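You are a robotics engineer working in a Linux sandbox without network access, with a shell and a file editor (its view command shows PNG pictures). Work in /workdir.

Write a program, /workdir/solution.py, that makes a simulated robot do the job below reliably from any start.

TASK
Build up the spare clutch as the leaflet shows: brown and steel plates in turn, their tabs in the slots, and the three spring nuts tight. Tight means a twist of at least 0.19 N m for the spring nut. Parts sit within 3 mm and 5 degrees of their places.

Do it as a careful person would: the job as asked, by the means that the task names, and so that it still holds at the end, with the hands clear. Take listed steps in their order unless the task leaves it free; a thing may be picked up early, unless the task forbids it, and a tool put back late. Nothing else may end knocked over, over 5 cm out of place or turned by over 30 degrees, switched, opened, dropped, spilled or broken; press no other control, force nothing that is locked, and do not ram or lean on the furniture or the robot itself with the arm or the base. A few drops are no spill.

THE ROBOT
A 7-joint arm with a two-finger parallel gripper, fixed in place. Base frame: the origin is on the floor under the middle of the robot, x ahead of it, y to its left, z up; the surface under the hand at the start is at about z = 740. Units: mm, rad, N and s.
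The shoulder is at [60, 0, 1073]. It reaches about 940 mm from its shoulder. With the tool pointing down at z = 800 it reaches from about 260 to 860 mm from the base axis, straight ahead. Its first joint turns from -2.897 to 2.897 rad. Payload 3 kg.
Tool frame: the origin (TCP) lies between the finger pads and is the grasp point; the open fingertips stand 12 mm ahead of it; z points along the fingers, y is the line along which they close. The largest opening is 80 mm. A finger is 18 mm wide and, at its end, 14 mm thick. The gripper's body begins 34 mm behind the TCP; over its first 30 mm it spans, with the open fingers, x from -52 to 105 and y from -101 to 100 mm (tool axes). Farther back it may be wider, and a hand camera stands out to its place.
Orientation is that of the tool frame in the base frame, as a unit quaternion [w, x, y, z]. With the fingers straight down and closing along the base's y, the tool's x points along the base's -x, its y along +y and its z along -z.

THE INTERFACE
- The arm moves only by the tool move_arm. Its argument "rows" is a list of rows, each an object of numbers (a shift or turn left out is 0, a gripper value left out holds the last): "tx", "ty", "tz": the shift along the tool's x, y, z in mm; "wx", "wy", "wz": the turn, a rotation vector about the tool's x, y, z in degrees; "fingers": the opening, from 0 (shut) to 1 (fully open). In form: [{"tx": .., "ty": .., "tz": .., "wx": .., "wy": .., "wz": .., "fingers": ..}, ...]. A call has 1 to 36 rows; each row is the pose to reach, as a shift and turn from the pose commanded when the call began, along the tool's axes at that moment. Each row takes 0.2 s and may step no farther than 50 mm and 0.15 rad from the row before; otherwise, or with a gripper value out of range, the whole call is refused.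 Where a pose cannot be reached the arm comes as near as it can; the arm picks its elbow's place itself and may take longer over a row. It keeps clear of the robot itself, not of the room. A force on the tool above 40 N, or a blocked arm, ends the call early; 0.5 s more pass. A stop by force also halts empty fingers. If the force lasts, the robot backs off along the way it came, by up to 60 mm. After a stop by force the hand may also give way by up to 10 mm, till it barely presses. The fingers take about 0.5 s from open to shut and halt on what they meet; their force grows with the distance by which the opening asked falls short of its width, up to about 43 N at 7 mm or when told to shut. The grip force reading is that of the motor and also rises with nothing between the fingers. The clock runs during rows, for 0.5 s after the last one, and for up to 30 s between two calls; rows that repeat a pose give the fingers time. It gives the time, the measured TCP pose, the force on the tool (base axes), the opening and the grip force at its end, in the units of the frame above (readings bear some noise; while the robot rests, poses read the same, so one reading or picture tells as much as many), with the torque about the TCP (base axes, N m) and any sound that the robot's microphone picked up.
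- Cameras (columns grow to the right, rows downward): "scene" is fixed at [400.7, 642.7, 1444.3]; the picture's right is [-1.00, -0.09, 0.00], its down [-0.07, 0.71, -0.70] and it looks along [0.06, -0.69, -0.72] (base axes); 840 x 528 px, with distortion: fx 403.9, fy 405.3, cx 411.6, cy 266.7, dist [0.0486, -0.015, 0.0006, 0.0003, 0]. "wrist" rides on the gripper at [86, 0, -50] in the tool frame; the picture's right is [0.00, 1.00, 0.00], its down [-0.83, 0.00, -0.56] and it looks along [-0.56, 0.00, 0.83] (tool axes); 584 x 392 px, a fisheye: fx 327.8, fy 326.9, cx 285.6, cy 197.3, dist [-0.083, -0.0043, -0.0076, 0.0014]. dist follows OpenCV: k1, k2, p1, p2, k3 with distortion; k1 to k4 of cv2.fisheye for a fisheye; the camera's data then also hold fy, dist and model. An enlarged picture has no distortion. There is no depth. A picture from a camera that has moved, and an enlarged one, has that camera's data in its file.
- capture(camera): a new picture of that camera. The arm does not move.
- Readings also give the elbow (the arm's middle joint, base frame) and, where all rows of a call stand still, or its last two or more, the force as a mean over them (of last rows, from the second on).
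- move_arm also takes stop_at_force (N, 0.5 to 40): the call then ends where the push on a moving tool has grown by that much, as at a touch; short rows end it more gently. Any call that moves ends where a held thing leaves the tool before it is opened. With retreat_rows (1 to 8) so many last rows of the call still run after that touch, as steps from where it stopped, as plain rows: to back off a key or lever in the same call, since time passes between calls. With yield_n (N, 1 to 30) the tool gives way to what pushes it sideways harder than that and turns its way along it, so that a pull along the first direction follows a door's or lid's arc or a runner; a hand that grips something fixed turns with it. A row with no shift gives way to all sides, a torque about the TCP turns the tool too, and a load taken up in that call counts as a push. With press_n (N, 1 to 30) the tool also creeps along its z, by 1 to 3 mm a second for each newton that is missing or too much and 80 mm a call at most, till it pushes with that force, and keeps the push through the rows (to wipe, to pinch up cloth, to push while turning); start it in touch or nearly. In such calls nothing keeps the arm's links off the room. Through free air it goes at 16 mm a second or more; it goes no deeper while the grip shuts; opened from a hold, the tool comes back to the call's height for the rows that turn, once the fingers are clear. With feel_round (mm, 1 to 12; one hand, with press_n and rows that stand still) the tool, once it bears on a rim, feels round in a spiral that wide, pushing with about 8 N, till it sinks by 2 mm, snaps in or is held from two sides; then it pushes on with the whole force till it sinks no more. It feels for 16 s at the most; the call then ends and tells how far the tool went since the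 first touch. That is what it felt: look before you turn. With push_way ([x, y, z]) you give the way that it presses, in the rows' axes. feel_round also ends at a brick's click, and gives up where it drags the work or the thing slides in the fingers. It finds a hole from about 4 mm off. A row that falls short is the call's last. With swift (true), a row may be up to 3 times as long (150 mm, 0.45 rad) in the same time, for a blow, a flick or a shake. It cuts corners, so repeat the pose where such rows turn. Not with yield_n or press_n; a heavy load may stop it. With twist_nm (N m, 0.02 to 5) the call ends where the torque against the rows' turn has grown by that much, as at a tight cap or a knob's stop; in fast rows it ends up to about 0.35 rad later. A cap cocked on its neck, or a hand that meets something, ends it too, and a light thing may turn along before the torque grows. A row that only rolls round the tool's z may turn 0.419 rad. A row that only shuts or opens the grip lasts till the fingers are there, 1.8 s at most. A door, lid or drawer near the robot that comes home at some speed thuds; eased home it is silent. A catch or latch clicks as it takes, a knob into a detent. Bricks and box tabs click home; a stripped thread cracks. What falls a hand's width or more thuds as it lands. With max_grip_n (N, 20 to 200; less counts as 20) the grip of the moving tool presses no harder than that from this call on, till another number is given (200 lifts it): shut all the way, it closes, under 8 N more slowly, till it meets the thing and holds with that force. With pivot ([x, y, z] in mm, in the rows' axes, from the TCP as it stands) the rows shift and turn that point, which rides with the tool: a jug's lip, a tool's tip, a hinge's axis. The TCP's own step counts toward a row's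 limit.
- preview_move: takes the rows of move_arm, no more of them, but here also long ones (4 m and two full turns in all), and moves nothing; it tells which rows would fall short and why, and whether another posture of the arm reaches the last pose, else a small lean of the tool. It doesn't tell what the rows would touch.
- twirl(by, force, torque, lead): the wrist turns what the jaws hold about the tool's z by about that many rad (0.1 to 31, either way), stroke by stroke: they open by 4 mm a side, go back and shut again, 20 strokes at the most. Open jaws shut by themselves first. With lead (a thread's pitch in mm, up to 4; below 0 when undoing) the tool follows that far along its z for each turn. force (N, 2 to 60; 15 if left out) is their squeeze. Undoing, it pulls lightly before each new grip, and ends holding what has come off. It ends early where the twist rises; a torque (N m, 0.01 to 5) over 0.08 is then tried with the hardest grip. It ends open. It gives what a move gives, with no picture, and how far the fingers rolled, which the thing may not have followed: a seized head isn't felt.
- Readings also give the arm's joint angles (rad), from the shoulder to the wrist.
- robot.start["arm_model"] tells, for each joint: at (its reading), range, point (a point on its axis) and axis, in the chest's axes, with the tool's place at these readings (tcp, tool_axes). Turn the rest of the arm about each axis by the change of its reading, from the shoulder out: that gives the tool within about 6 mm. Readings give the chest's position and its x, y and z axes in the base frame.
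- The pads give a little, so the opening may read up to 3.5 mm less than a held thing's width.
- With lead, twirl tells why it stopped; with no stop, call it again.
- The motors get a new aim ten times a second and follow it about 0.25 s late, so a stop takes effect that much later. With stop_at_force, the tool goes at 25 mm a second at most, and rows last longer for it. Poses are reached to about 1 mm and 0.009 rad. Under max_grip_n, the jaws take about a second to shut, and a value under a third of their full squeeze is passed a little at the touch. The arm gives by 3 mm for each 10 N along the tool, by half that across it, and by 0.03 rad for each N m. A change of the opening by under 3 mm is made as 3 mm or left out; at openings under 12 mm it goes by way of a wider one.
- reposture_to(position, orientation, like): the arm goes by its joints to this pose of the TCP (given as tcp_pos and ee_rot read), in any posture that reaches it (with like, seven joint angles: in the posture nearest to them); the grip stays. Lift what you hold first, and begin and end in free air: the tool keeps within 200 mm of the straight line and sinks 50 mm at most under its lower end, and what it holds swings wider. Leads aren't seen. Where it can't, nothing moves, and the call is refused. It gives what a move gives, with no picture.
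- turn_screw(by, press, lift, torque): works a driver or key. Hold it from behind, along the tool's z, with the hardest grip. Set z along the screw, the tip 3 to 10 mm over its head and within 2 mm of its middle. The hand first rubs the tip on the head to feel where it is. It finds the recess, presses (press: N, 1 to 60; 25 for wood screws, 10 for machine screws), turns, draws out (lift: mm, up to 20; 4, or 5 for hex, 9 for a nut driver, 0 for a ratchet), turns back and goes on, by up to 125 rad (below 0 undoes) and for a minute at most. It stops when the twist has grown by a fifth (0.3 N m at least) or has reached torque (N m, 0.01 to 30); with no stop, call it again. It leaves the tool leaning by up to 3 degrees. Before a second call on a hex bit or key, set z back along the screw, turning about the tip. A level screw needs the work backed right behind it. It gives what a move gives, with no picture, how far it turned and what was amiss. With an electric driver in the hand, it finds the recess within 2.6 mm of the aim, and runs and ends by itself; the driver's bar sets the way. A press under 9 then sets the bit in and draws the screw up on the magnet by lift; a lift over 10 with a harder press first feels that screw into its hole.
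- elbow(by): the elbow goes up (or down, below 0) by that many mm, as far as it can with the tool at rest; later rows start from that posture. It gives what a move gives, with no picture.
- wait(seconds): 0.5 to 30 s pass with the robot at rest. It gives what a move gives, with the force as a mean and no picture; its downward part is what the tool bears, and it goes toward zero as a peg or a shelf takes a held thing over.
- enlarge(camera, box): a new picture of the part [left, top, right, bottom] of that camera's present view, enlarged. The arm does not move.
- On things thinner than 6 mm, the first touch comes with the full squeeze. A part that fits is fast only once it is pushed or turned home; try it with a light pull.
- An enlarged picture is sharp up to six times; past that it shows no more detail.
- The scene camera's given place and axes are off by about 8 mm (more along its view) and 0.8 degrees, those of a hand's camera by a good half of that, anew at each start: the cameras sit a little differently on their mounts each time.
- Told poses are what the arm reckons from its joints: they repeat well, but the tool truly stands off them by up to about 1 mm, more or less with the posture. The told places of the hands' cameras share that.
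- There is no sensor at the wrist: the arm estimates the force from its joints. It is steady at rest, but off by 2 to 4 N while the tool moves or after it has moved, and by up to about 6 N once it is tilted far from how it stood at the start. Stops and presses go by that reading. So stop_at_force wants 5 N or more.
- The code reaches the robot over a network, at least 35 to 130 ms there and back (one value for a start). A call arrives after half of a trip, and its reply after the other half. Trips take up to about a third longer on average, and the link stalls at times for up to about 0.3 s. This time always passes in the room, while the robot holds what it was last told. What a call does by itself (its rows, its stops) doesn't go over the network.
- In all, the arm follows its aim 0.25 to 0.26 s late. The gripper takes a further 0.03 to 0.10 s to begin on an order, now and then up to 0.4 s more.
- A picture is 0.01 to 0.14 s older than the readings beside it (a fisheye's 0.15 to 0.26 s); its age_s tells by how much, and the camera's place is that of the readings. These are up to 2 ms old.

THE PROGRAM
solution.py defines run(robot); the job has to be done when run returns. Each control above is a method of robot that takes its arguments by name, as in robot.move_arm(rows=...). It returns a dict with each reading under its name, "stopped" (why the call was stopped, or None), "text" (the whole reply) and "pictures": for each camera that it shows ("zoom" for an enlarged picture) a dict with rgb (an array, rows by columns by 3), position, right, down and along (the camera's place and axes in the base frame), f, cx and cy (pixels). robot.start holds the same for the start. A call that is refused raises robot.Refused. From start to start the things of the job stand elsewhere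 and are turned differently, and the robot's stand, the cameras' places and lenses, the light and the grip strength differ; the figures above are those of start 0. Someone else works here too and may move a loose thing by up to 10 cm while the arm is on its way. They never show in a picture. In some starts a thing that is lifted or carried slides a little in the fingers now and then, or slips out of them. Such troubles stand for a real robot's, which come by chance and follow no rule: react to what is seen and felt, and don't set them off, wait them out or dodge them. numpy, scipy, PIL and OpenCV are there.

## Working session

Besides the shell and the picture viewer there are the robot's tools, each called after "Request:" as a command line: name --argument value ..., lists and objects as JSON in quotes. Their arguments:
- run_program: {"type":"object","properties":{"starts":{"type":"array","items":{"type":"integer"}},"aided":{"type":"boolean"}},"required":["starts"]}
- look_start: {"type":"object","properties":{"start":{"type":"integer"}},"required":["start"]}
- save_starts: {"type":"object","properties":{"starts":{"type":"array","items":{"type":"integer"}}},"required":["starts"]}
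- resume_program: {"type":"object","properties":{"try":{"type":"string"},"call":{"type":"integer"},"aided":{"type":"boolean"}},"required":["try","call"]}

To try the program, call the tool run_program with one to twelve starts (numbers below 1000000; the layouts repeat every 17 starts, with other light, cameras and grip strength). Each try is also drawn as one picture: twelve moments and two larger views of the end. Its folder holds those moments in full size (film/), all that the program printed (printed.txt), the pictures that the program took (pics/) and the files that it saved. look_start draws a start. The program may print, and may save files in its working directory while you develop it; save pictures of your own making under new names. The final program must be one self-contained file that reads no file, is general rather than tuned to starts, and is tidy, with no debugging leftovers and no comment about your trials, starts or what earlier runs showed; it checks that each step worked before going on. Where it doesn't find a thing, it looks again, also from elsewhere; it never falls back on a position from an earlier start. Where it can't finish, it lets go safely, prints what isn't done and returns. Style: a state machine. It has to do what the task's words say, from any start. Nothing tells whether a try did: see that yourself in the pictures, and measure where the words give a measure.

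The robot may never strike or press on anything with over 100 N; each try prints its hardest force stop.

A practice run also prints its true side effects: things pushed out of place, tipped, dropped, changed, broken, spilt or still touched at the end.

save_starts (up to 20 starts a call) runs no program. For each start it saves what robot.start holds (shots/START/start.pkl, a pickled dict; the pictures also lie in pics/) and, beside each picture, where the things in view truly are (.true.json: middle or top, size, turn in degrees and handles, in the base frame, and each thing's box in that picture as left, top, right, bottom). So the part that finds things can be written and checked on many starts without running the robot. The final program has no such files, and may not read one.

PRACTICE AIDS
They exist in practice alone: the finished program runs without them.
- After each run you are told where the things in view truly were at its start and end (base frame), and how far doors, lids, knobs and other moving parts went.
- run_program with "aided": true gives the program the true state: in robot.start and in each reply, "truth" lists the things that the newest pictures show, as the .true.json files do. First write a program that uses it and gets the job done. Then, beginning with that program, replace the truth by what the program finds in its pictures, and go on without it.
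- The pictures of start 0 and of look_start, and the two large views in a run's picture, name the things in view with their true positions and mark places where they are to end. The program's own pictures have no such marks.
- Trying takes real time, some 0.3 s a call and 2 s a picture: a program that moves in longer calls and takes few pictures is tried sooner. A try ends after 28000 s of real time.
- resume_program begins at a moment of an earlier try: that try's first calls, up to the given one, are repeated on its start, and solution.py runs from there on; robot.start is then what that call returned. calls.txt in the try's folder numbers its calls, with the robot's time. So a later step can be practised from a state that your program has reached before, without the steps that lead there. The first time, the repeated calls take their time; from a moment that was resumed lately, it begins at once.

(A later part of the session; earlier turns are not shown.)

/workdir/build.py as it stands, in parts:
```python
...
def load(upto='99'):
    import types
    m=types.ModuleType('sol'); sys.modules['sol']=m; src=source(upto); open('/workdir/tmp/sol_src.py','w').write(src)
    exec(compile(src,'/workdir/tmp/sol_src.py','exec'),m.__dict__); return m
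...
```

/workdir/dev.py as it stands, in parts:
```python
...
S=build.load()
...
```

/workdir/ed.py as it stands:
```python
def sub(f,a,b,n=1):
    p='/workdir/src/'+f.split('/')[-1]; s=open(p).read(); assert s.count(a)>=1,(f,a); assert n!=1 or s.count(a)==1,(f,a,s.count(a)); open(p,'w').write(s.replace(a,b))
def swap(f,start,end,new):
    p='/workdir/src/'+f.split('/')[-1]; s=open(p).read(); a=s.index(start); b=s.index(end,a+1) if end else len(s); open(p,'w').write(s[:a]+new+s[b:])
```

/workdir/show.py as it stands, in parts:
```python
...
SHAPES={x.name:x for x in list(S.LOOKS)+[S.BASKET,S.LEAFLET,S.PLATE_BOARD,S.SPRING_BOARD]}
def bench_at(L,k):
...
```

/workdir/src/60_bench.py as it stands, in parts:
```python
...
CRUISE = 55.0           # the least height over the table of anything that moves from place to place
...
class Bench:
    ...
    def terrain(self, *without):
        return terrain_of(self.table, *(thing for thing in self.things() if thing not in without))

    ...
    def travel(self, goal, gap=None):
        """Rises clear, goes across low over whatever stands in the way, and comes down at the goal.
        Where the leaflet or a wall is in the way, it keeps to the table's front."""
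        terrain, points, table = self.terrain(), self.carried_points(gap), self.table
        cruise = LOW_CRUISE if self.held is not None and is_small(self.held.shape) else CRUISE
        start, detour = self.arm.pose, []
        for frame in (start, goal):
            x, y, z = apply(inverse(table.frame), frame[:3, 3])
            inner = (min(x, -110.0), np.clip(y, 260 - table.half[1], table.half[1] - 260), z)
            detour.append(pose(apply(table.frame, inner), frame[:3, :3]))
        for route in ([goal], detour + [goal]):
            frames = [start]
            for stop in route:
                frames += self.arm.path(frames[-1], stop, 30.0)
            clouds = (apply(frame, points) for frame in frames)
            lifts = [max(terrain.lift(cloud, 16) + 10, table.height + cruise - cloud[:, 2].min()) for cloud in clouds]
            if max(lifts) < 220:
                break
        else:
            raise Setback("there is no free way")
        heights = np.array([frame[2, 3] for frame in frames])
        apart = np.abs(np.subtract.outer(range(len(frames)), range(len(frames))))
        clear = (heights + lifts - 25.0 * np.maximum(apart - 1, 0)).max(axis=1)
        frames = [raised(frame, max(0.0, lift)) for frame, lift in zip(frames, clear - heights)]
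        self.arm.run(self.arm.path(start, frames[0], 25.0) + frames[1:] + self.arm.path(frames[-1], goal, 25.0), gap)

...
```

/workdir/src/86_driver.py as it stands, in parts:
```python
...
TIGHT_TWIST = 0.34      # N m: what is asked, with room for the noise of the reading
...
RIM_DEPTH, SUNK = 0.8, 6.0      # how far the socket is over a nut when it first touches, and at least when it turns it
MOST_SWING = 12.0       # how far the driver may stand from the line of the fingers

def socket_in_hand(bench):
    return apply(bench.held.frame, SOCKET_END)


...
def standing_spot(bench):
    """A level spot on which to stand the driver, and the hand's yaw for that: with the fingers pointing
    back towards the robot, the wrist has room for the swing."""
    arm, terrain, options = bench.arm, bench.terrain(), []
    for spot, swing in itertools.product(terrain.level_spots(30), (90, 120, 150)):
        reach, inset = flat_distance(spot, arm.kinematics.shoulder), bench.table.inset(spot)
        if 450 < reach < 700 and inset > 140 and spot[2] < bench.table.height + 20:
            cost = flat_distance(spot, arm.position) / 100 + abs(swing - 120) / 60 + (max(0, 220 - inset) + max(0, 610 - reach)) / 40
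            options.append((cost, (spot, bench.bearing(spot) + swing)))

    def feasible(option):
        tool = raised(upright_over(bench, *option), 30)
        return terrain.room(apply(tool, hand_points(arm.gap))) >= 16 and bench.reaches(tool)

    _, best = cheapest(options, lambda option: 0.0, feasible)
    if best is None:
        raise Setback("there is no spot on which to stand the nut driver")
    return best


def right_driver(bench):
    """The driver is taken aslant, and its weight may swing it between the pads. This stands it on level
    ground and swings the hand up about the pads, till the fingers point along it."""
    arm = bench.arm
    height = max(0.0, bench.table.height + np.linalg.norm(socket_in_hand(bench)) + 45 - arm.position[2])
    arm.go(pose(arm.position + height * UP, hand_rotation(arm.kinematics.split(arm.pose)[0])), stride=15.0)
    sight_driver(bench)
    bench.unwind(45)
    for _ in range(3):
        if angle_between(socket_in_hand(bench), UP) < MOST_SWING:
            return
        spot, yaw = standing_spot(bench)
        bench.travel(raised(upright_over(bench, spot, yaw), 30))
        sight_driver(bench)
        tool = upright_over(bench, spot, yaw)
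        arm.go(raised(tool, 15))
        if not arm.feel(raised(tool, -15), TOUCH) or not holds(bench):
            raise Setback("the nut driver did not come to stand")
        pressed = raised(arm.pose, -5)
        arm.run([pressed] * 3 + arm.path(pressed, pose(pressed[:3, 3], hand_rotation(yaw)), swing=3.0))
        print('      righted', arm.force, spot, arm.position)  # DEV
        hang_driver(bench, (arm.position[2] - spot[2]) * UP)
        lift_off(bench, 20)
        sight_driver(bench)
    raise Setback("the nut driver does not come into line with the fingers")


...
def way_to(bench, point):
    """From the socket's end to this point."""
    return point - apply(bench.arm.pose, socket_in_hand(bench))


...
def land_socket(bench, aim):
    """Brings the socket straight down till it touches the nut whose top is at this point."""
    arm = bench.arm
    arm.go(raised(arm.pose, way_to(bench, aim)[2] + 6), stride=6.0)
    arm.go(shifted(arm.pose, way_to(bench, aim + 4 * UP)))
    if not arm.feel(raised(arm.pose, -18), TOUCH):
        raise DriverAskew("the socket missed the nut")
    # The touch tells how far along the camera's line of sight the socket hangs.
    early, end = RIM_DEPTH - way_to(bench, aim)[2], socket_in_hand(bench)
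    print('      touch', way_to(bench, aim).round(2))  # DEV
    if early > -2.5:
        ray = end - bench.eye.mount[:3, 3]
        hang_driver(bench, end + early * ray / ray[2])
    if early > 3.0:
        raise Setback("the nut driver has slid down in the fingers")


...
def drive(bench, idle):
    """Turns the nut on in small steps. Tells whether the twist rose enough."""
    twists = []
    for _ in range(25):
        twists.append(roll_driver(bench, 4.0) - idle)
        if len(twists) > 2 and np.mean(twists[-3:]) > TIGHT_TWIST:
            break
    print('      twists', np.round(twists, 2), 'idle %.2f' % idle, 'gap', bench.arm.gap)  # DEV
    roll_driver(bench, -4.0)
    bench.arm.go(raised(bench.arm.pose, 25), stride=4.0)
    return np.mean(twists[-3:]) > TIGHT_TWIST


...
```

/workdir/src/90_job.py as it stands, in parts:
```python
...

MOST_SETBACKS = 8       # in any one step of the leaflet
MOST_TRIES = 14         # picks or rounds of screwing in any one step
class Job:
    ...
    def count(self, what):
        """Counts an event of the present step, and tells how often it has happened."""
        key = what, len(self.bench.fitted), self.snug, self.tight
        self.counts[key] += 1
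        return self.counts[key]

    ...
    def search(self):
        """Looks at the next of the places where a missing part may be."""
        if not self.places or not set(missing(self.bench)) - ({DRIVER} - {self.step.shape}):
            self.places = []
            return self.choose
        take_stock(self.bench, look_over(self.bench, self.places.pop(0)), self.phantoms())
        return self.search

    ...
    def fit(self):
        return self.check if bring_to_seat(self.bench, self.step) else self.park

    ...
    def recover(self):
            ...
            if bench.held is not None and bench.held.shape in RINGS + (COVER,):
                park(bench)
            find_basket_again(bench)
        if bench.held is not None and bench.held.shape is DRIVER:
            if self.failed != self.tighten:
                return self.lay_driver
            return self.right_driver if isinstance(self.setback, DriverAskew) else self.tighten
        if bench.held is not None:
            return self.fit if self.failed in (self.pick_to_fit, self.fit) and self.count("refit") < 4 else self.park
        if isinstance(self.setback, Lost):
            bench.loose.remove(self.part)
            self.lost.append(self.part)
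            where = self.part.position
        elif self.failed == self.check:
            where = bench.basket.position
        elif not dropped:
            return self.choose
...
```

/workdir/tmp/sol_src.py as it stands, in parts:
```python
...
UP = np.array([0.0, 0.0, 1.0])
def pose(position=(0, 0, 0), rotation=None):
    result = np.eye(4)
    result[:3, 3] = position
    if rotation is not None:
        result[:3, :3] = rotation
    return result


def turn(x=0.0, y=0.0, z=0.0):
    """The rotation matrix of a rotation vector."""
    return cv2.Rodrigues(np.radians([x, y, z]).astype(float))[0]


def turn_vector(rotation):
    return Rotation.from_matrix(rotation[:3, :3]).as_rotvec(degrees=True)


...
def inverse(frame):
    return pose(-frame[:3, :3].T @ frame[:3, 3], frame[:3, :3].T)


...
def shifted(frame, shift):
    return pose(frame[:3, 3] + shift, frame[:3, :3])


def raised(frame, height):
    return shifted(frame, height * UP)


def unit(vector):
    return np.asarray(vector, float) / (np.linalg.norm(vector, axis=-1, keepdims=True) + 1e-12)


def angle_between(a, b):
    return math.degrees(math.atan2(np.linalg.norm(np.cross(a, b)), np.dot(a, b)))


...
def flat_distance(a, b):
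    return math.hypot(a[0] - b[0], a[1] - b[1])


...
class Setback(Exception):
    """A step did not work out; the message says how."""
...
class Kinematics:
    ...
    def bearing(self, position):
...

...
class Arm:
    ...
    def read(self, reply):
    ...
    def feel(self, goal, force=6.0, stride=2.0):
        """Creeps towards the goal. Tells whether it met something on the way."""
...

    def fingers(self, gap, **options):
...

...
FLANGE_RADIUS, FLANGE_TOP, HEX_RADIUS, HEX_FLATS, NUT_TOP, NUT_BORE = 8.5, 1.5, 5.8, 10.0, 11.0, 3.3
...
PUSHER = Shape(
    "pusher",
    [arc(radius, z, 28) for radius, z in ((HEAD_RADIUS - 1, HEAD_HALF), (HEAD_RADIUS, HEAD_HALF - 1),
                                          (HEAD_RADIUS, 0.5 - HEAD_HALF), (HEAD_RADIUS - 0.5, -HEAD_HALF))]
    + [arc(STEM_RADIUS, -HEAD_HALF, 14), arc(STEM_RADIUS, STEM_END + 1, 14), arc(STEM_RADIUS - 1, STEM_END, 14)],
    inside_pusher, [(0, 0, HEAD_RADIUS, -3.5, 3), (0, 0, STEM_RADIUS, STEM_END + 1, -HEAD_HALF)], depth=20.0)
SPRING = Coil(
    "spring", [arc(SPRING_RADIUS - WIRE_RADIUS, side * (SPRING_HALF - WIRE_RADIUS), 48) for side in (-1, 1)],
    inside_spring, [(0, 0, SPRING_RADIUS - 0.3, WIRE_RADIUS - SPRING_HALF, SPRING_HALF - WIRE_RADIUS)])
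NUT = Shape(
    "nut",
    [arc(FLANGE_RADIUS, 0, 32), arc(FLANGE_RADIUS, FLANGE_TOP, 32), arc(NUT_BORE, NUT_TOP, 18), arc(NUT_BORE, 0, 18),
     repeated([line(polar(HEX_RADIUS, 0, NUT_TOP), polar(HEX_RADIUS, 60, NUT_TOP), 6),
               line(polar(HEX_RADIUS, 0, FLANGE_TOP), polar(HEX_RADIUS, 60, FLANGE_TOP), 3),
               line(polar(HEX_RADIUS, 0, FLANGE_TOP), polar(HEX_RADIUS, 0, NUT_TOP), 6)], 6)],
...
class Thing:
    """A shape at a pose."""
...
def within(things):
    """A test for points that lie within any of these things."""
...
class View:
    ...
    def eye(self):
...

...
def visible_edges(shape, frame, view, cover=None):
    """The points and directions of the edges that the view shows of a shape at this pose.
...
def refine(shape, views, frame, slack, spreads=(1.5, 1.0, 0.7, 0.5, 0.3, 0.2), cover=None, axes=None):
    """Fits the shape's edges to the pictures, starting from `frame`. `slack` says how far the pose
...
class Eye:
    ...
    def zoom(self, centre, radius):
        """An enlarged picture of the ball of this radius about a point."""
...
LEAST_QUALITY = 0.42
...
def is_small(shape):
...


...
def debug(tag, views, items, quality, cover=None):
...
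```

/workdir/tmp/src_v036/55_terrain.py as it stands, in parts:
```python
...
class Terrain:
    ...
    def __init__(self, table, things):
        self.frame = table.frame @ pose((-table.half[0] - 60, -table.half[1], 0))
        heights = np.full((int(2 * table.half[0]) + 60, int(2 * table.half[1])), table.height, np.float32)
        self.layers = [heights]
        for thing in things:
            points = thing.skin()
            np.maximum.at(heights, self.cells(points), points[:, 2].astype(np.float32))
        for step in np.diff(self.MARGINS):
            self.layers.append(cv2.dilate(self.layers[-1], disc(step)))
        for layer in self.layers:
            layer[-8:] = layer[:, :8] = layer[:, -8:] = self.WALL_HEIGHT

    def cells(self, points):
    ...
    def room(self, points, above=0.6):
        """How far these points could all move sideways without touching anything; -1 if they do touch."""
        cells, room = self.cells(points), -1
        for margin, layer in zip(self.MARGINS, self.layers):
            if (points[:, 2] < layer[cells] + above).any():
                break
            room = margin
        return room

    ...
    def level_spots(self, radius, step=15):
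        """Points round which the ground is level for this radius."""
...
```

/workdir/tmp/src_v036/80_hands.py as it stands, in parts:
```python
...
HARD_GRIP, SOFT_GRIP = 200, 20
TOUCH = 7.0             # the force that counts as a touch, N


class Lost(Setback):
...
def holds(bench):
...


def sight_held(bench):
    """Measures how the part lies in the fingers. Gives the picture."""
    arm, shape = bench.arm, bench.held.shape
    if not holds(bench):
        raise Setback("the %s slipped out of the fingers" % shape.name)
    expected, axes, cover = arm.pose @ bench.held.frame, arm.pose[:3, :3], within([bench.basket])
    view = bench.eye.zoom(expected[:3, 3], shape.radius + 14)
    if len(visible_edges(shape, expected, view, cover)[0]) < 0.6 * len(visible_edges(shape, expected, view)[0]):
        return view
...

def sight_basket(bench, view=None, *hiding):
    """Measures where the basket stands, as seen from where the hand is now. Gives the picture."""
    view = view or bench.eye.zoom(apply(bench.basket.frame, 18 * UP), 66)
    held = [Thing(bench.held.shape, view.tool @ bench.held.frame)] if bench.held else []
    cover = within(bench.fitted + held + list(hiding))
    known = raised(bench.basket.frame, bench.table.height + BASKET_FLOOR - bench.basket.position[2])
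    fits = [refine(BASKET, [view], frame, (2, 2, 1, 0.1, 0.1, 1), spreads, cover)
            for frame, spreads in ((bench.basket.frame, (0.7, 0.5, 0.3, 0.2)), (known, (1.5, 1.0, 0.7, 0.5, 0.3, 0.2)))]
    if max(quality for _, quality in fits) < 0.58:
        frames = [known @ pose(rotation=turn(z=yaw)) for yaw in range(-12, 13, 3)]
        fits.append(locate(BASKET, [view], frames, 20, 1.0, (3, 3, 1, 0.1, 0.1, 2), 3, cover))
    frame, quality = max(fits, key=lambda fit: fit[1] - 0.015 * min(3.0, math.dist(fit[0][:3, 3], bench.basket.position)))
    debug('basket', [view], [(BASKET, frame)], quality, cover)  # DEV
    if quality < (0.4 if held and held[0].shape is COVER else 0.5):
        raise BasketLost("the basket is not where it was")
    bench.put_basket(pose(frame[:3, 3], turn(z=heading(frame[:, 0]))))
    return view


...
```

```bash
cd /workdir; cat > tmp/e1.py <<'EOF'
from ed import *
swap('80_hands.py','def sight_held(bench):','def sight_basket(', '''def find_in_fingers(shape, view, expected, cover):
    """A held part's pose in the picture, though it may have slid or swung between the pads, and the fit's quality."""
    axes, small = view.tool[:3, :3], is_small(shape)
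    # The pads keep a small part square, and a spring's outline does not tell how it has swung between them.
    slack = (2, 1, 2, 0.1, 0.1, 0.1) if shape is SPRING else (2, 1, 2, 1, 6, 1) if small else (2, 1, 2, 3, 6, 3)
    frame, quality = refine(shape, [view], expected, slack, cover=cover, axes=axes)
    if small and quality < 0.78:
        across = np.cross(axes[:, 1], unit(expected[:3, 3] - view.eye))
        fits = [refine(shape, [view], shifted(expected, slide * across), slack, (0.7, 0.5, 0.3, 0.2), cover, axes)
                for slide in np.arange(-2.4, 6.5, 0.8)]
        frame, quality = max(fits + [(frame, quality + 0.04)], key=lambda fit: fit[1])
    if quality < 0.65:
        pad = view.tool @ pose(6 * UP)
        frames = [pad @ pose((0, 0, slide), turn(y=swing)) @ inverse(pad) @ expected for slide in (0, -4, 4, 8)
                  for swing in ((0,) if shape is SPRING else (0, -8, 8, -16, 16, -26, 26, -38, 38))]
        for _, guess in search(shape, view, frames, 12, 0.4 if small else 0.8, 6):
            guess, merit = refine(shape, [view], guess, slack, cover=cover, axes=axes)
            aside = axes[:, 1] @ (guess - expected)[:3, 3]
            if merit > quality + 0.05 and abs(aside) < (2.0 if small else 15.0):
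                frame, quality = guess, merit
    return frame, quality


def sight_held(bench):
    """Measures how the part lies in the fingers. Gives the picture."""
    arm, shape = bench.arm, bench.held.shape
    if not holds(bench):
        raise Setback("the %s slipped out of the fingers" % shape.name)
    expected, cover = arm.pose @ bench.held.frame, within([bench.basket])
    view = bench.eye.zoom(expected[:3, 3], shape.radius + 14)
    if len(visible_edges(shape, expected, view, cover)[0]) < 0.6 * len(visible_edges(shape, expected, view)[0]):
        return view
    frame, quality = find_in_fingers(shape, view, expected, cover)
    debug('held', [view], [(shape, frame)], quality, cover)  # DEV
    if quality < LEAST_QUALITY:
        raise Setback("the %s is not to be made out in the fingers" % shape.name)
    if is_small(shape):
        # One picture tells a small part's distance poorly: unless it has slid, what was known of that counts too.
        ray = unit(expected[:3, 3] - view.eye)
        frame = shifted(frame, -SEEMS_FARTHER[shape] * ray)
        shift = (frame - expected)[:3, 3]
        if np.linalg.norm(np.cross(ray, shift)) < 0.7 and abs(ray @ shift) < 2.0:
            frame = shifted(frame, -0.6 * (ray @ shift) * ray)
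    print('      moved in hand', np.round(arm.pose[:3, :3].T @ (frame - expected)[:3, 3], 2), np.round(arm.pose[:3, :3].T @ turn_vector(frame @ inverse(expected)), 1), 'gap', arm.gap)  # DEV
    bench.held = Thing(shape, inverse(arm.pose) @ frame)
    return view


''')
sub('80_hands.py','''TOUCH = 7.0             # the force that counts as a touch, N
''','''TOUCH = 7.0             # the force that counts as a touch, N
SEEMS_FARTHER = {PUSHER: 0.4, SPRING: 1.0, NUT: 0.9}    # their rounded edges make these look a little smaller, mm
''')
# walls
sub('55_terrain.py','''        for layer in self.layers:
            layer[-8:] = layer[:, :8] = layer[:, -8:] = self.WALL_HEIGHT
''','''        for margin, layer in zip(self.MARGINS, self.layers):
            wall = 9 - margin // 2      # thinner on the way than at a goal, which the arm reaches only nearly
            layer[-wall:] = layer[:, :wall] = layer[:, -wall:] = self.WALL_HEIGHT
''')
sub('60_bench.py','''            if max(lifts) < 220:
''','''            lifts[:2] = np.minimum(lifts[:2], max(lifts[2:] + [150.0]))     # it may always leave a wall
            if max(lifts) < 220:
''')
# standing spot
swap('86_driver.py','    for spot, swing in itertools.product(terrain.level_spots(30)','    def feasible(option):','''    for spot, swing in itertools.product(terrain.level_spots(15), range(60, 181, 30)):
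        reach, inset = flat_distance(spot, arm.kinematics.shoulder), bench.table.inset(spot)
        if 420 < reach < 740 and inset > 60 and spot[2] < bench.table.height + 20:
            cost = flat_distance(spot, arm.position) / 100 + abs(swing - 120) / 30 + (max(0, 220 - inset) + abs(640 - reach)) / 40
            options.append((cost, (spot, bench.bearing(spot) + swing)))

''')
sub('86_driver.py','MOST_SWING = 12.0       # how far','MOST_SWING = 8.0        # how far')
sub('86_driver.py','''    for _ in range(3):
        if angle_between(socket_in_hand(bench), UP) < MOST_SWING:
            return
''','''    for attempt in range(4):
        if angle_between(socket_in_hand(bench), UP) < MOST_SWING * (1.0 if attempt < 2 else 1.5):
            return
''')
sub('86_driver.py','''    if not arm.feel(raised(arm.pose, -18), TOUCH):
''','''    if not arm.feel(raised(arm.pose, -22), TOUCH) or way_to(bench, aim)[2] > NUT_TOP + 3:
''')
sub('90_job.py','MOST_SETBACKS = 8       #','MOST_SETBACKS = 10      #')
sub('90_job.py','self.count("refit") < 4 else','self.count("refit") % 3 else')
EOF
python3 -c "exec(open('tmp/e1.py').read())"; awk '/tighten|right_driver/,0' runs/044_start112/printed.txt | grep -v "^    #" | cut -c1-200 | head -90
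```

```text
[121] right_driver step 13 call 574 t 1314 cpu 137
      hangs [137.1   0.9 151.7] swing 42.1 gap 32.6 [ 1.28  0.21 -1.23  2.19  0.25  0.9  -2.45]
      hangs [137.1   0.9 151.7] swing 42.1 gap 32.6 [-0.11  0.87  0.14  1.02  0.46  1.73 -2.26]
      righted [-2.55  0.24  4.47] [738.86  91.32 749.13] [739.2  91.9 953.4]
      hangs [ 39.5  -3.6 203.4] swing 11.0 gap 31.6 [ 0.16  0.51 -0.03  1.61  0.02  1.02 -2.11]
[122] tighten step 13 call 585 t 1340 cpu 141
      socket [ 38.69  -2.06 200.57] gap 31.6
      touch [-0.39  0.01 -1.7 ]
          5.0 [ 1.1 -1.   0.7]
      touch [-0.4  -0.24  0.67]
          10.0 [-0.8 -0.6  1.2]
      touch [-0.26 -0.01  1.1 ]
          15.0 [-0.4  0.3  0.9]
          20.0 [0.1 0.1 1.8]
          25.0 [0.2 0.4 1.9]
          30.0 [-0.1  0.2  1.9]
          35.0 [-0.1  0.4  1.9]
          40.0 [0.  0.1 1.9]
          45.0 [0.  0.2 1.9]
          50.0 [ 0.  -0.   1.9]
          55.0 [-0.1 -0.2  1.9]
          60.0 [-0.2 -0.1  1.9]
          65.0 [-0.2 -0.3  1.9]
          70.0 [-0.3 -0.3  1.9]
          75.0 [-0.8 -0.3  1.9]
          80.0 [-0.8 -0.7  1.9]
      touch [ 0.62 -0.86  0.62]
      touch [0.22 0.1  0.79]
          85.0 [ 0.4 -0.3  0.8]
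          90.0 [-0.2 -0.8  0.7]
          95.0 [-0.1 -1.   0.8]
      touch [ 0.33 -0.16  0.7 ]
          100.0 [ 0.4 -0.5  0.8]
          105.0 [ 0.2 -1.   0.9]
      touch [-0.71  0.41  1.09]
          110.0 [-0.2  0.   0.8]
          115.0 [-0.4 -0.6  0.8]
          120.0 [-0.3 -1.1  0.6]
      touch [-0.82 -0.07  0.5 ]
      touch [-0.32 -0.11  0.89]
          125.0 [-1.5 -0.3  0.9]
      touch [0.2  0.15 0.71]
          130.0 [ 0.1 -0.7  0.8]
Setback: the socket does not sink over the nut.
[123] recover step 13 call 650 t 1440 cpu 143
[124] tighten step 13 call 652 t 1443 cpu 143
      socket [ 39.86  -1.56 202.89] gap 31.6
      touch [-0.35 -0.02  0.93]
          5.0 [0.4 0.5 1. ]
          10.0 [0.7 0.8 1. ]
      touch [ 0.76 -0.28  1.2 ]
          15.0 [ 1.  -0.4  0.8]
      touch [-0.91  0.21  0.73]
      touch [-0.29 -0.31  9.7 ]
          15.0 [-0.5 -0.3  9.7]
      twists [0.4  1.18 1.04] idle -0.13 gap 31.6
[125] tighten step 13 call 682 t 1492 cpu 144
      socket [ 39.49  -1.35 202.52] gap 31.6
      touch [-0.52 -0.37  0.72]
          5.0 [-0.7 -0.7  0.8]
      touch [-0.62  0.04  0.7 ]
          10.0 [-0.3  0.1  0.9]
          15.0 [-0.4  0.5  0.9]
          20.0 [-0.1  0.3  0.9]
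          25.0 [-0.2  0.3  0.9]
          30.0 [ 0.4 -0.1  1.3]
          35.0 [0.2 0.1 1.4]
          40.0 [ 0.4 -0.3  2.7]
          40.0 [ 0.1 -0.   2.8]
          45.0 [ 0.3 -0.   8.3]
          45.0 [-0.4 -0.6  9.9]
      twists [0.16 0.21 0.22 0.03 0.12 0.44 0.49] idle -0.04 gap 31.6
[126] tighten step 13 call 717 t 1540 cpu 145
      socket [ 41.3   -0.74 202.35] gap 31.6
Setback: the socket missed the nut.
[127] recover step 13 call 729 t 1560 cpu 146
[128] right_driver step 13 call 731 t 1563 cpu 146
      hangs [ 41.3  -0.7 202.3] swing 11.5 gap 31.6 [ 0.34  0.19  0.29  1.89 -0.06  1.07 -1.83]
[129] tighten step 13 call 733 t 1565 cpu 147
      socket [ 41.24  -0.54 202.36] gap 31.6
      touch [-1.02 -1.09  0.35]
      touch [-0.3  -0.69  0.88]
          5.0 [ 0.7 -0.   4. ]
          5.0 [ 0.3 -0.4  9.9]
          5.0 [ 0.7 -0.1  9.9]
      twists [0.1  0.32 0.21 0.29 0.37 0.3  0.58] idle -0.07 gap 31.6
[130] lay_driver step 13 call 760 t 1604 cpu 148
      laid 0 46 short [-0.1 -0.2  1.2] [-2.6  1.5  1.6] False
[131] inspect step 13 call 764 t 1620 cpu 148
[132] plan_driver step 13 call 768 t 1633 cpu 155
```

```bash
cd /workdir; cat > tmp/e1.py <<'EOF'
from ed import *
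sub('60_bench.py','''            lifts[:2] = np.minimum(lifts[:2], max(lifts[2:] + [150.0]))     # it may always leave a wall
''','''            lifts[:2] = [lift if lift < 1000 else CRUISE for lift in lifts[:2]]      # a wall does not hold it back
''')
sub('86_driver.py','''        if len(twists) > 2 and np.mean(twists[-3:]) > TIGHT_TWIST:
''','''        if sum(twists[-3:]) > 3 * TIGHT_TWIST:
''')
sub('86_driver.py','''    return np.mean(twists[-3:]) > TIGHT_TWIST
''','''    return sum(twists[-3:]) > 3 * TIGHT_TWIST
''')
EOF
python3 -c "exec(open('tmp/e1.py').read())"
cat > t31.py <<'EOF'
from show import *
import sys,glob,time
for d in sorted(glob.glob('runs/044*')):
    L=pickle.load(open(d+'/log.pkl','rb'))
    for k,st in enumerate(L['states']):
        if st['state']!='fit' or not st['held'] or not S.is_small(SHAPES[st['held'][0]]): continue
        f=[f for f in L['fits'] if f[0]=='held' and f[1][0]==st['views']]
        if not f: continue
        b,_=bench_at(L,k); v=view(L,st['views']); shape=b.held.shape; expected=v.tool@b.held.frame; axes=v.tool[:3,:3]
        t=time.time(); fr,q=S.find_in_fingers(shape,v,expected,S.within([b.basket])); t=time.time()-t
        ray=S.unit(expected[:3,3]-v.eye); fr=S.shifted(fr,-S.SEEMS_FARTHER[shape]*ray); o=S.shifted(f[0][3],-S.SEEMS_FARTHER[shape]*ray)
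        fmt=lambda fr:'%s %5.1f'%((axes.T@(fr-expected)[:3,3]).round(1),(axes.T@S.turn_vector(fr@S.inverse(expected)))[1])
        print(d[-3:],k,shape.name,'old q %.2f'%f[0][4],fmt(o),'| new q %.2f'%q,fmt(fr),'%.1fs'%t, '<<<' if np.linalg.norm((fr-o)[:3,3])>0.7 else '')
EOF
python3 t31.py
```

```text
104 22 pusher old q 0.80 [ 0.4 -0.1  0.1]   0.5 | new q 0.81 [ 0.7 -0.1 -0.1]   1.0 0.6s 
104 64 spring old q 0.94 [ 0.1 -0.   0. ]  -0.0 | new q 0.93 [ 0.1 -0.   0. ]  -0.0 0.0s 
104 70 spring old q 0.89 [ 0.1 -0.   0.1]  -0.0 | new q 0.89 [0.  0.  0.2]  -0.0 0.0s 
104 80 spring old q 0.89 [ 0.3 -0.1 -0.3]  -0.0 | new q 0.89 [ 0.3 -0.1 -0.3]  -0.0 0.0s 
104 86 nut old q 0.87 [-0.2 -0.1 -0.2]  -0.9 | new q 0.87 [-0.2 -0.1 -0.2]  -0.9 0.0s 
104 100 nut old q 0.64 [ 2.1 -0.1 -0. ]   7.2 | new q 0.83 [-0.2 -0.   1.1]  -0.0 0.1s <<<
104 102 nut old q 0.67 [ 1.2 -0.  -0.8]   0.1 | new q 0.70 [ 1.2 -0.1 -0.8]   0.1 0.1s 
104 104 nut old q 0.68 [ 1.5  0.  -1. ]   0.2 | new q 0.72 [ 1.4  0.  -1. ]   0.2 0.1s 
104 106 nut old q 0.70 [ 1.4 -0.  -1. ]   0.0 | new q 0.73 [ 1.4 -0.  -1. ]   0.0 0.1s 
104 112 nut old q 0.86 [ 0.2 -0.1  0.2]   0.2 | new q 0.86 [ 0.2 -0.1  0.2]   0.2 0.0s 
104 126 nut old q 0.76 [ 0.4 -0.  -0.2]  -0.1 | new q 0.79 [ 0.4 -0.  -0.2]  -0.1 0.1s 
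105 15 pusher old q 0.84 [-0.3  0.2  0. ]  -0.2 | new q 0.84 [-0.3  0.2  0.1]  -0.2 0.0s 
105 64 spring old q 0.83 [-0.7  0.4 -0.2]  -0.0 | new q 0.82 [-0.7  0.4 -0.2]  -0.0 0.0s 
105 70 spring old q 0.88 [-0.1  0.2 -0.4]  -0.0 | new q 0.88 [-0.1  0.3 -0.4]  -0.0 0.0s 
105 76 spring old q 0.91 [-0.6  0.3  0.1]  -0.0 | new q 0.91 [-0.6  0.3  0.1]  -0.0 0.0s 
105 82 nut old q 0.86 [-0.4  0.2  0.1]  -0.5 | new q 0.85 [-0.5  0.2  0.1]  -0.4 0.0s 
105 96 nut old q 0.83 [-0.3  0.2 -0.2]  -0.1 | new q 0.83 [-0.3  0.2 -0.2]  -0.1 0.0s 
105 118 nut old q 0.87 [-0.3  0.2  0.3]  -1.0 | new q 0.86 [-0.4  0.2  0.3]  -1.0 0.0s 
106 7 pusher old q 0.81 [ 0.1  0.2 -0.3]   0.3 | new q 0.81 [ 0.1  0.2 -0.3]   0.2 0.0s 
106 49 spring old q 0.73 [-2.4 -0.1  1.2]   0.0 | new q 0.78 [-2.4 -0.1  1.2]   0.0 0.1s 
106 51 spring old q 0.83 [ 2.8  0.2 -3.2]  -0.0 | new q 0.83 [ 2.9  0.3 -3.2]  -0.0 0.0s 
106 57 spring old q 0.91 [ 0.  -0.  -0.1]  -0.0 | new q 0.91 [ 0.  -0.  -0.1]  -0.0 0.0s 
106 63 spring old q 0.88 [-0.7 -0.   0.2]  -0.0 | new q 0.88 [-0.8 -0.   0.2]  -0.0 0.0s 
106 69 nut old q 0.72 [ 0.1 -0.1 -0.2]  -1.0 | new q 0.77 [ 0.1 -0.1 -0.2]  -1.0 0.1s 
106 83 nut old q 0.72 [-0.  -0.1 -0.5]  -0.7 | new q 0.76 [-0.  -0.1 -0.5]  -0.7 0.1s 
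106 97 nut old q 0.68 [-0.6  0.   0.4]  -0.4 | new q 0.72 [-0.6  0.   0.4]  -0.4 0.1s 
107 26 pusher old q 0.89 [ 0.2 -0.1 -0.4]  -0.5 | new q 0.89 [ 0.2 -0.1 -0.4]  -0.5 0.0s 
107 76 spring old q 0.89 [-0.1  0.   0.2]  -0.0 | new q 0.90 [-0.1  0.1  0.2]  -0.0 0.0s 
107 82 spring old q 0.87 [ 0.5 -0.1  0. ]  -0.0 | new q 0.86 [ 0.5 -0.1  0. ]  -0.0 0.0s 
107 88 spring old q 0.96 [-1.2 -0.1  0.3]  -0.0 | new q 0.97 [-1.2 -0.1  0.3]  -0.0 0.0s 
107 101 nut old q 0.73 [-0.4 -0.1  0.4]  -0.4 | new q 0.78 [ 0.1 -0.   0. ]  -0.4 0.1s 
107 115 nut old q 0.83 [0.  0.  0.1]  -0.6 | new q 0.83 [0.  0.  0.1]  -0.6 0.0s 
107 129 nut old q 0.78 [ 0.1 -0.  -0.7]  -0.4 | new q 0.81 [ 0.1 -0.  -0.7]  -0.4 0.1s 
108 7 pusher old q 0.84 [0.  0.2 0.1]  -0.5 | new q 0.83 [-0.   0.2  0.1]  -0.5 0.0s 
108 72 spring old q 0.94 [0.1 0.1 0.2]  -0.0 | new q 0.95 [0.2 0.1 0.2]  -0.0 0.0s 
108 90 spring old q 0.82 [-0.   0.2 -0.1]  -0.0 | new q 0.82 [ 0.   0.2 -0.2]  -0.0 0.0s 
108 96 spring old q 0.93 [-1.1  0.2  2.4]  -0.0 | new q 0.92 [-1.1  0.2  2.4]  -0.0 0.0s 
108 102 nut old q 0.81 [-0.1  0.1 -0.1]  -0.7 | new q 0.81 [-0.1  0.1 -0.1]  -0.7 0.0s 
108 116 nut old q 0.92 [-0.3  0.2 -0. ]   0.6 | new q 0.92 [-0.3  0.2 -0. ]   0.6 0.0s 
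108 130 nut old q 0.88 [ 0.4  0.1 -0. ]  -0.6 | new q 0.88 [ 0.4  0.1 -0. ]  -0.6 0.0s 
109 7 pusher old q 0.85 [ 0.2  0.2 -0.4]   0.1 | new q 0.86 [ 0.2  0.2 -0.4]   0.0 0.0s 
109 63 spring old q 0.94 [ 0.7  0.2 -0.1]  -0.0 | new q 0.93 [ 0.7  0.2 -0.1]  -0.0 0.0s 
109 69 spring old q 0.95 [-1.   0.2  1. ]  -0.0 | new q 0.96 [-1.   0.2  1. ]  -0.0 0.0s 
109 79 spring old q 0.91 [-0.3  0.3  0.2]  -0.0 | new q 0.90 [-0.3  0.3  0.2]  -0.0 0.0s 
109 85 nut old q 0.82 [-0.6  0.2  0. ]  -0.5 | new q 0.82 [-0.6  0.2  0. ]  -0.5 0.0s 
109 106 nut old q 0.85 [ 0.3  0.2 -0.2]  -0.4 | new q 0.85 [ 0.3  0.2 -0.2]  -0.4 0.0s 
109 120 nut old q 0.87 [0.1 0.2 0. ]  -0.3 | new q 0.86 [0.1 0.2 0. ]  -0.3 0.0s 
112 7 pusher old q 0.89 [-0.2  0.2  0.1]  -0.3 | new q 0.89 [-0.2  0.2  0.1]  -0.4 0.0s 
112 57 spring old q 0.93 [-0.2  0.2 -0.3]  -0.0 | new q 0.93 [-0.2  0.2 -0.3]  -0.0 0.0s 
112 63 spring old q 0.82 [-0.5  0.   2.4]  -0.0 | new q 0.81 [-0.5  0.   2.4]  -0.0 0.0s 
112 69 spring old q 0.92 [-0.3  0.1  0.1]  -0.0 | new q 0.93 [-0.3  0.1  0.1]  -0.0 0.0s 
112 75 nut old q 0.85 [-0.3  0.1  0.2]  -0.6 | new q 0.85 [-0.3  0.1  0.2]  -0.6 0.0s 
112 93 nut old q 0.80 [-0.4  0.1  0. ]  -0.9 | new q 0.80 [-0.4  0.1  0. ]  -0.9 0.0s 
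112 107 nut old q 0.76 [-0.5  0.1  0.1]  -0.7 | new q 0.81 [ 0.   0.1 -0.2]  -0.6 0.1s 
113 7 pusher old q 0.85 [-0.3 -0.2  0.1]  -0.8 | new q 0.85 [-0.3 -0.2  0.1]  -0.7 0.0s 
113 72 spring old q 0.94 [-0.2 -0.1  0.6]  -0.0 | new q 0.94 [-0.2 -0.1  0.6]  -0.0 0.0s 
113 78 spring old q 0.86 [-0.2 -0.2  0.2]  -0.0 | new q 0.86 [-0.2 -0.2  0.2]  -0.0 0.0s 
113 88 spring old q 0.95 [-0.6 -0.1  0.1]   0.0 | new q 0.94 [-0.6 -0.1  0.1]   0.0 0.0s 
113 94 nut old q 0.70 [ 0.4 -0.2 -0.5]  -0.7 | new q 0.74 [ 0.4 -0.1 -0.5]  -0.8 0.1s 
113 115 nut old q 0.76 [-0.2 -0.2  0. ]  -1.0 | new q 0.79 [-0.2 -0.2  0. ]  -1.0 0.1s 
113 129 nut old q 0.74 [-0.9 -0.3  0.5]   0.0 | new q 0.78 [-0.9 -0.3  0.5]   0.0 0.1s 
113 131 nut old q 0.72 [-0.5 -0.   0.6]   0.2 | new q 0.76 [-0.5 -0.   0.6]   0.2 0.1s 
113 133 nut old q 0.72 [-0.7  0.1  0.6]   0.8 | new q 0.75 [-0.7  0.1  0.7]   0.8 0.1s 
113 135 nut old q 0.69 [-0.3  0.   0.3]   0.9 | new q 0.73 [-0.3  0.   0.3]   0.9 0.1s 
114 7 pusher old q 0.86 [-0.4 -0.2 -0.1]  -0.5 | new q 0.86 [-0.4 -0.2 -0.1]  -0.5 0.0s 
114 57 spring old q 0.90 [-1.4 -0.1  0.7]  -0.0 | new q 0.90 [-1.4 -0.1  0.7]  -0.0 0.0s 
114 63 spring old q 0.93 [-0.1 -0.   0.2]  -0.0 | new q 0.93 [-0.1 -0.   0.2]  -0.0 0.0s 
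114 69 spring old q 0.88 [-0.1 -0.2 -0.1]  -0.0 | new q 0.89 [-0.1 -0.2 -0.1]  -0.0 0.0s 
114 75 nut old q 0.89 [-0.3 -0.1  0.2]  -0.6 | new q 0.89 [-0.3 -0.1  0.2]  -0.6 0.0s 
114 89 nut old q 0.84 [-0.5 -0.1  0.2]  -0.8 | new q 0.84 [-0.5 -0.1  0.2]  -0.8 0.0s 
114 103 nut old q 0.84 [-0.5 -0.1 -0. ]  -1.0 | new q 0.84 [-0.5 -0.1  0. ]  -1.0 0.0s 
116 7 pusher old q 0.83 [-0.3  0.2  0. ]   0.4 | new q 0.83 [-0.3  0.2  0. ]   0.4 0.0s 
```

```bash
cd /workdir; cat > tmp/e1.py <<'EOF'
from ed import *
sub('80_hands.py','''        fits = [refine(shape, [view], shifted(expected, slide * across), slack, (0.7, 0.5, 0.3, 0.2), cover, axes)
                for slide in np.arange(-2.4, 6.5, 0.8)]
        frame, quality = max(fits + [(frame, quality + 0.04)], key=lambda fit: fit[1])
''','''        guess, merit = max((refine(shape, [view], shifted(expected, slide * across), slack, (0.7, 0.5, 0.3, 0.2), cover, axes)
                            for slide in np.arange(-2.4, 6.5, 0.8)), key=lambda fit: fit[1])
        if merit > quality + 0.04:
            frame, quality = guess, merit
''')
EOF
python3 -c "exec(open('tmp/e1.py').read())"; python3 mk.py 044_start106 147
```

```text
resume 044_start106 call 654 right_driver
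2712 lines
```

Request:
resume_program --try "044_start106" --call 654

```text
start 106: the program ran to its end; ended at 1724 s after 117 calls; force stops 0; side effects: none; picture: runs/045_start106/film.png
truly, at the start (base frame, mm): clutch basket middle [505.0, 526.0, 785.0], turned -136.0 degrees; brown friction plate middle [318.0, 600.0, 758.0], turned -42.0 degrees; steel clutch plate middle [210.0, 698.0, 758.0], turned -42.0 degrees; brown friction plate middle [308.0, 806.0, 758.0], turned -42.0 degrees; steel clutch plate middle [416.0, 708.0, 758.0], turned -42.0 degrees; brown friction plate middle [790.0, 262.0, 758.0], turned -53.0 degrees; clutch pusher middle [794.0, 274.0, 756.0], turned -111.0 degrees; pressure plate middle [702.0, 380.0, 767.0], turned -53.0 degrees; red clutch spring middle [749.0, 164.0, 758.0], turned -94.0 degrees; red clutch spring middle [503.0, 306.0, 758.0], turned 165.0 degrees; red clutch spring middle [712.0, 525.0, 749.0], turned -54.0 degrees; spring nut middle [681.0, 191.0, 754.0], turned -58.0 degrees; spring nut middle [581.0, 328.0, 754.0], turned -33.0 degrees; spring nut middle [631.0, 326.0, 754.0], turned -2.0 degrees
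truly, at the end (base frame, mm): clutch basket middle [504.0, 527.0, 785.0], turned -136.0 degrees; brown friction plate middle [504.0, 527.0, 795.0], turned -136.0 degrees; pressure plate middle [503.0, 526.0, 806.0], turned -16.0 degrees; spring nut middle [519.0, 511.0, 823.0], turned -35.0 degrees; spring nut middle [510.0, 548.0, 823.0], turned -90.0 degrees; spring nut middle [483.0, 521.0, 823.0], turned -47.0 degrees; yellow nut driver middle [606.0, 190.0, 764.0], turned -53.0 degrees; clutch spring board middle [685.0, 277.0, 750.0], turned -53.0 degrees
 879.3] tilt 0.9 yaw -29.5 
      hangs [  3.7   0.  209.4] swing 1.0 gap 31.5 [ 0.7   0.42 -0.19  1.76  0.09  0.97 -2.15]
[1] tighten step 13 call 671 t 1560 cpu 11
    #5 socket socket v5 q 0.75 [511.1 545.9 863.6] tilt 0.6 yaw -4.2 
      socket [  4.41   0.62 206.43] gap 31.5
    #6 basket basket v6 q 0.75 [503.6 524.9 784.3] tilt 0.0 yaw 44.4 
      touch [0.02 0.59 0.37]
          5.0 [0.  0.1 0.8]
          10.0 [-0.5 -0.4  1.1]
          15.0 [-0.1 -0.2  1.2]
          20.0 [-0.6 -0.7  1.3]
          25.0 [-0.5 -0.9  1.6]
      touch [ 0.14 -0.18  1.  ]
          30.0 [-0.8 -0.5  2.4]
          30.0 [-0.2 -0.8  5.8]
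          30.0 [-0.6 -0.6  9. ]
          30.0 [-0.6 -0.5  9.9]
      twists [0.34 0.3  0.39] idle -0.04 gap 31.5
[2] tighten step 13 call 700 t 1601 cpu 12
    #7 socket socket v7 q 0.69 [482.8 519.2 864.4] tilt 0.1 yaw -4.2 
      socket [  4.5    0.72 206.67] gap 31.5
    #8 basket basket v8 q 0.76 [503.8 525.2 783.8] tilt 0.0 yaw 44.4 
      touch [0.83 0.73 0.24]
      touch [-0.16 -0.63  1.2 ]
          5.0 [-0.6 -0.7  0.7]
      touch [-0.47 -0.33  0.6 ]
          10.0 [-1.2  0.4  0.7]
      touch [-0.5 -0.6  0.9]
          15.0 [-0.5  0.2  0.8]
          20.0 [-0.2 -0.1  1. ]
          25.0 [-0.3 -0.2  1. ]
          30.0 [-0.3 -0.1  0.9]
          35.0 [-0.3  0.2  1. ]
          40.0 [-0.1  0.1  1.2]
          45.0 [-0.5 -0.2  2.5]
          45.0 [-0.6 -0.2  6.7]
          45.0 [-0.5 -0.5  9.7]
      twists [0.38 0.48 0.56] idle 0.01 gap 31.5
[3] tighten step 13 call 737 t 1653 cpu 13
    #9 socket socket v9 q 0.76 [519.  509.1 863.9] tilt 0.1 yaw -7.3 
      socket [  4.31   1.01 206.93] gap 31.5
    #10 basket basket v10 q 0.71 [503.4 524.9 784. ] tilt 0.0 yaw 44.4 
      touch [ 0.16 -0.22  0.91]
          5.0 [-0.1 -0.3  1.1]
          10.0 [-0.1 -0.5  1.1]
          15.0 [-0.1 -0.5  1.2]
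          20.0 [-0.1 -0.3  1.2]
          25.0 [-0.3 -0.5  1.4]
          30.0 [-0.3 -0.2  4.1]
          30.0 [-0.4 -0.5  7. ]
          30.0 [-0.5 -0.6 10. ]
      twists [0.46 0.46 0.36] idle -0.01 gap 31.5
[4] lay_driver step 13 call 762 t 1687 cpu 14
      laid 0 46 short [-0.3 -0.3  0.2] [-0.9 -0.5  3.8] False
[5] inspect step 13 call 766 t 1703 cpu 14
    #11 inspect nut driver v12 q 0.60 [604.4 189.2 761.8] tilt 87.5 yaw 35.1 
[6] plan_driver step 13 call 770 t 1715 cpu 21
      driver off 12.3 askew 0.2
[7] finish step 13 call 770 t 1715 cpu 21
The clutch is built and its three nuts are tight; the nut driver is back in its place.
```

```bash
cd /workdir; cat t28.py; python3 names.py | grep -v "unused local\|attr?"; cat src/10_geometry.py
```

```text
from show import *
import itertools, collections
L=load_log('044_start116'); b,part=bench_at(L,41)
print(b.arm.pose.round(2), part.position)
terrain,points=b.terrain(),b.carried_points()
c=S.apply(b.arm.pose,points); i=np.argmax(terrain.height(c,16)-c[:,2]); print(round(terrain.lift(c,16)),c[i].round(),points[i].round())
goal=b.viewpoint(part.position,200,20,target=part); print(goal.round(2))
for f in b.arm.path(b.arm.pose,goal,30.): 
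    c=S.apply(f,points); i=np.argmax(terrain.height(c,16)-c[:,2]); print(f[:3,3].round(),round(terrain.lift(c,16)),c[i].round(),points[i].round())
print(b.table.frame.round(2),b.table.half,b.leaflet.frame.round(2))
L=load_log('044_start106'); b,part=bench_at(L,148)
terrain=b.terrain(); C=collections.Counter()
for spot in terrain.level_spots(30):
    reach,inset=S.flat_distance(spot,b.arm.kinematics.shoulder),b.table.inset(spot)
    if 350<reach<760 and inset>60:
        r=[]
        for swing in (30,60,90,120,150,180):
            tool=S.raised(S.upright_over(b,spot,b.bearing(spot)+swing),30)
            r.append('%d%s'%(terrain.room(S.apply(tool,S.hand_points(32.))),'R' if b.reaches(tool) else '-'))
        C[(int(reach//50*50),inset>140,' '.join(r))]+=1
for k in sorted(C): print(k,C[k])
unused globals: ['BOSS_RADIUS', 'THREAD_START', '_', 'os']
unused attrs/methods: []
import collections
import contextlib
import functools
import itertools
import math

import cv2
import numpy as np
from scipy import ndimage, optimize, spatial
from scipy.spatial.transform import Rotation

# ----------------------------------------------------------------------------------------------
# Geometry. Poses are 4 x 4 matrices, lengths are in mm, angles in degrees.
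# ----------------------------------------------------------------------------------------------

UP = np.array([0.0, 0.0, 1.0])


def pose(position=(0, 0, 0), rotation=None):
    result = np.eye(4)
    result[:3, 3] = position
    if rotation is not None:
        result[:3, :3] = rotation
    return result


def turn(x=0.0, y=0.0, z=0.0):
    """The rotation matrix of a rotation vector."""
    return cv2.Rodrigues(np.radians([x, y, z]).astype(float))[0]


def turn_vector(rotation):
    return Rotation.from_matrix(rotation[:3, :3]).as_rotvec(degrees=True)


def turn_onto(source, target):
    """The smallest rotation that takes one direction to another."""
    axis = np.cross(source, target)
    size = np.linalg.norm(axis)
    return turn(*(axis / size * angle_between(source, target))) if size > 1e-9 else np.eye(3)


def inverse(frame):
    return pose(-frame[:3, :3].T @ frame[:3, 3], frame[:3, :3].T)


def apply(frame, points):
    return np.asarray(points, float) @ frame[:3, :3].T + frame[:3, 3]


def shifted(frame, shift):
    return pose(frame[:3, 3] + shift, frame[:3, :3])


def raised(frame, height):
    return shifted(frame, height * UP)


def unit(vector):
    return np.asarray(vector, float) / (np.linalg.norm(vector, axis=-1, keepdims=True) + 1e-12)


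def angle_between(a, b):
    return math.degrees(math.atan2(np.linalg.norm(np.cross(a, b)), np.dot(a, b)))


def heading(vector):
    return math.degrees(math.atan2(vector[1], vector[0]))


def polar(radius, angle, z=0.0):
    return np.array([radius * math.cos(math.radians(angle)), radius * math.sin(math.radians(angle)), z])


def wrap(angle, period=360.0):
    return (angle + period / 2) % period - period / 2


def tilt_of(frame):
    return angle_between(frame[:3, 2], UP)


def flat_distance(a, b):
    return math.hypot(a[0] - b[0], a[1] - b[1])


def hand_rotation(yaw, pitch=0.0):
    """Fingers down, the camera looking along yaw. A positive pitch leans the hand away from the
    camera, so that the camera rises and looks down more steeply."""
    return turn(z=yaw) @ turn(y=pitch) @ np.diag([-1.0, 1.0, -1.0])


class Setback(Exception):
    """A step did not work out; the message says how."""
```

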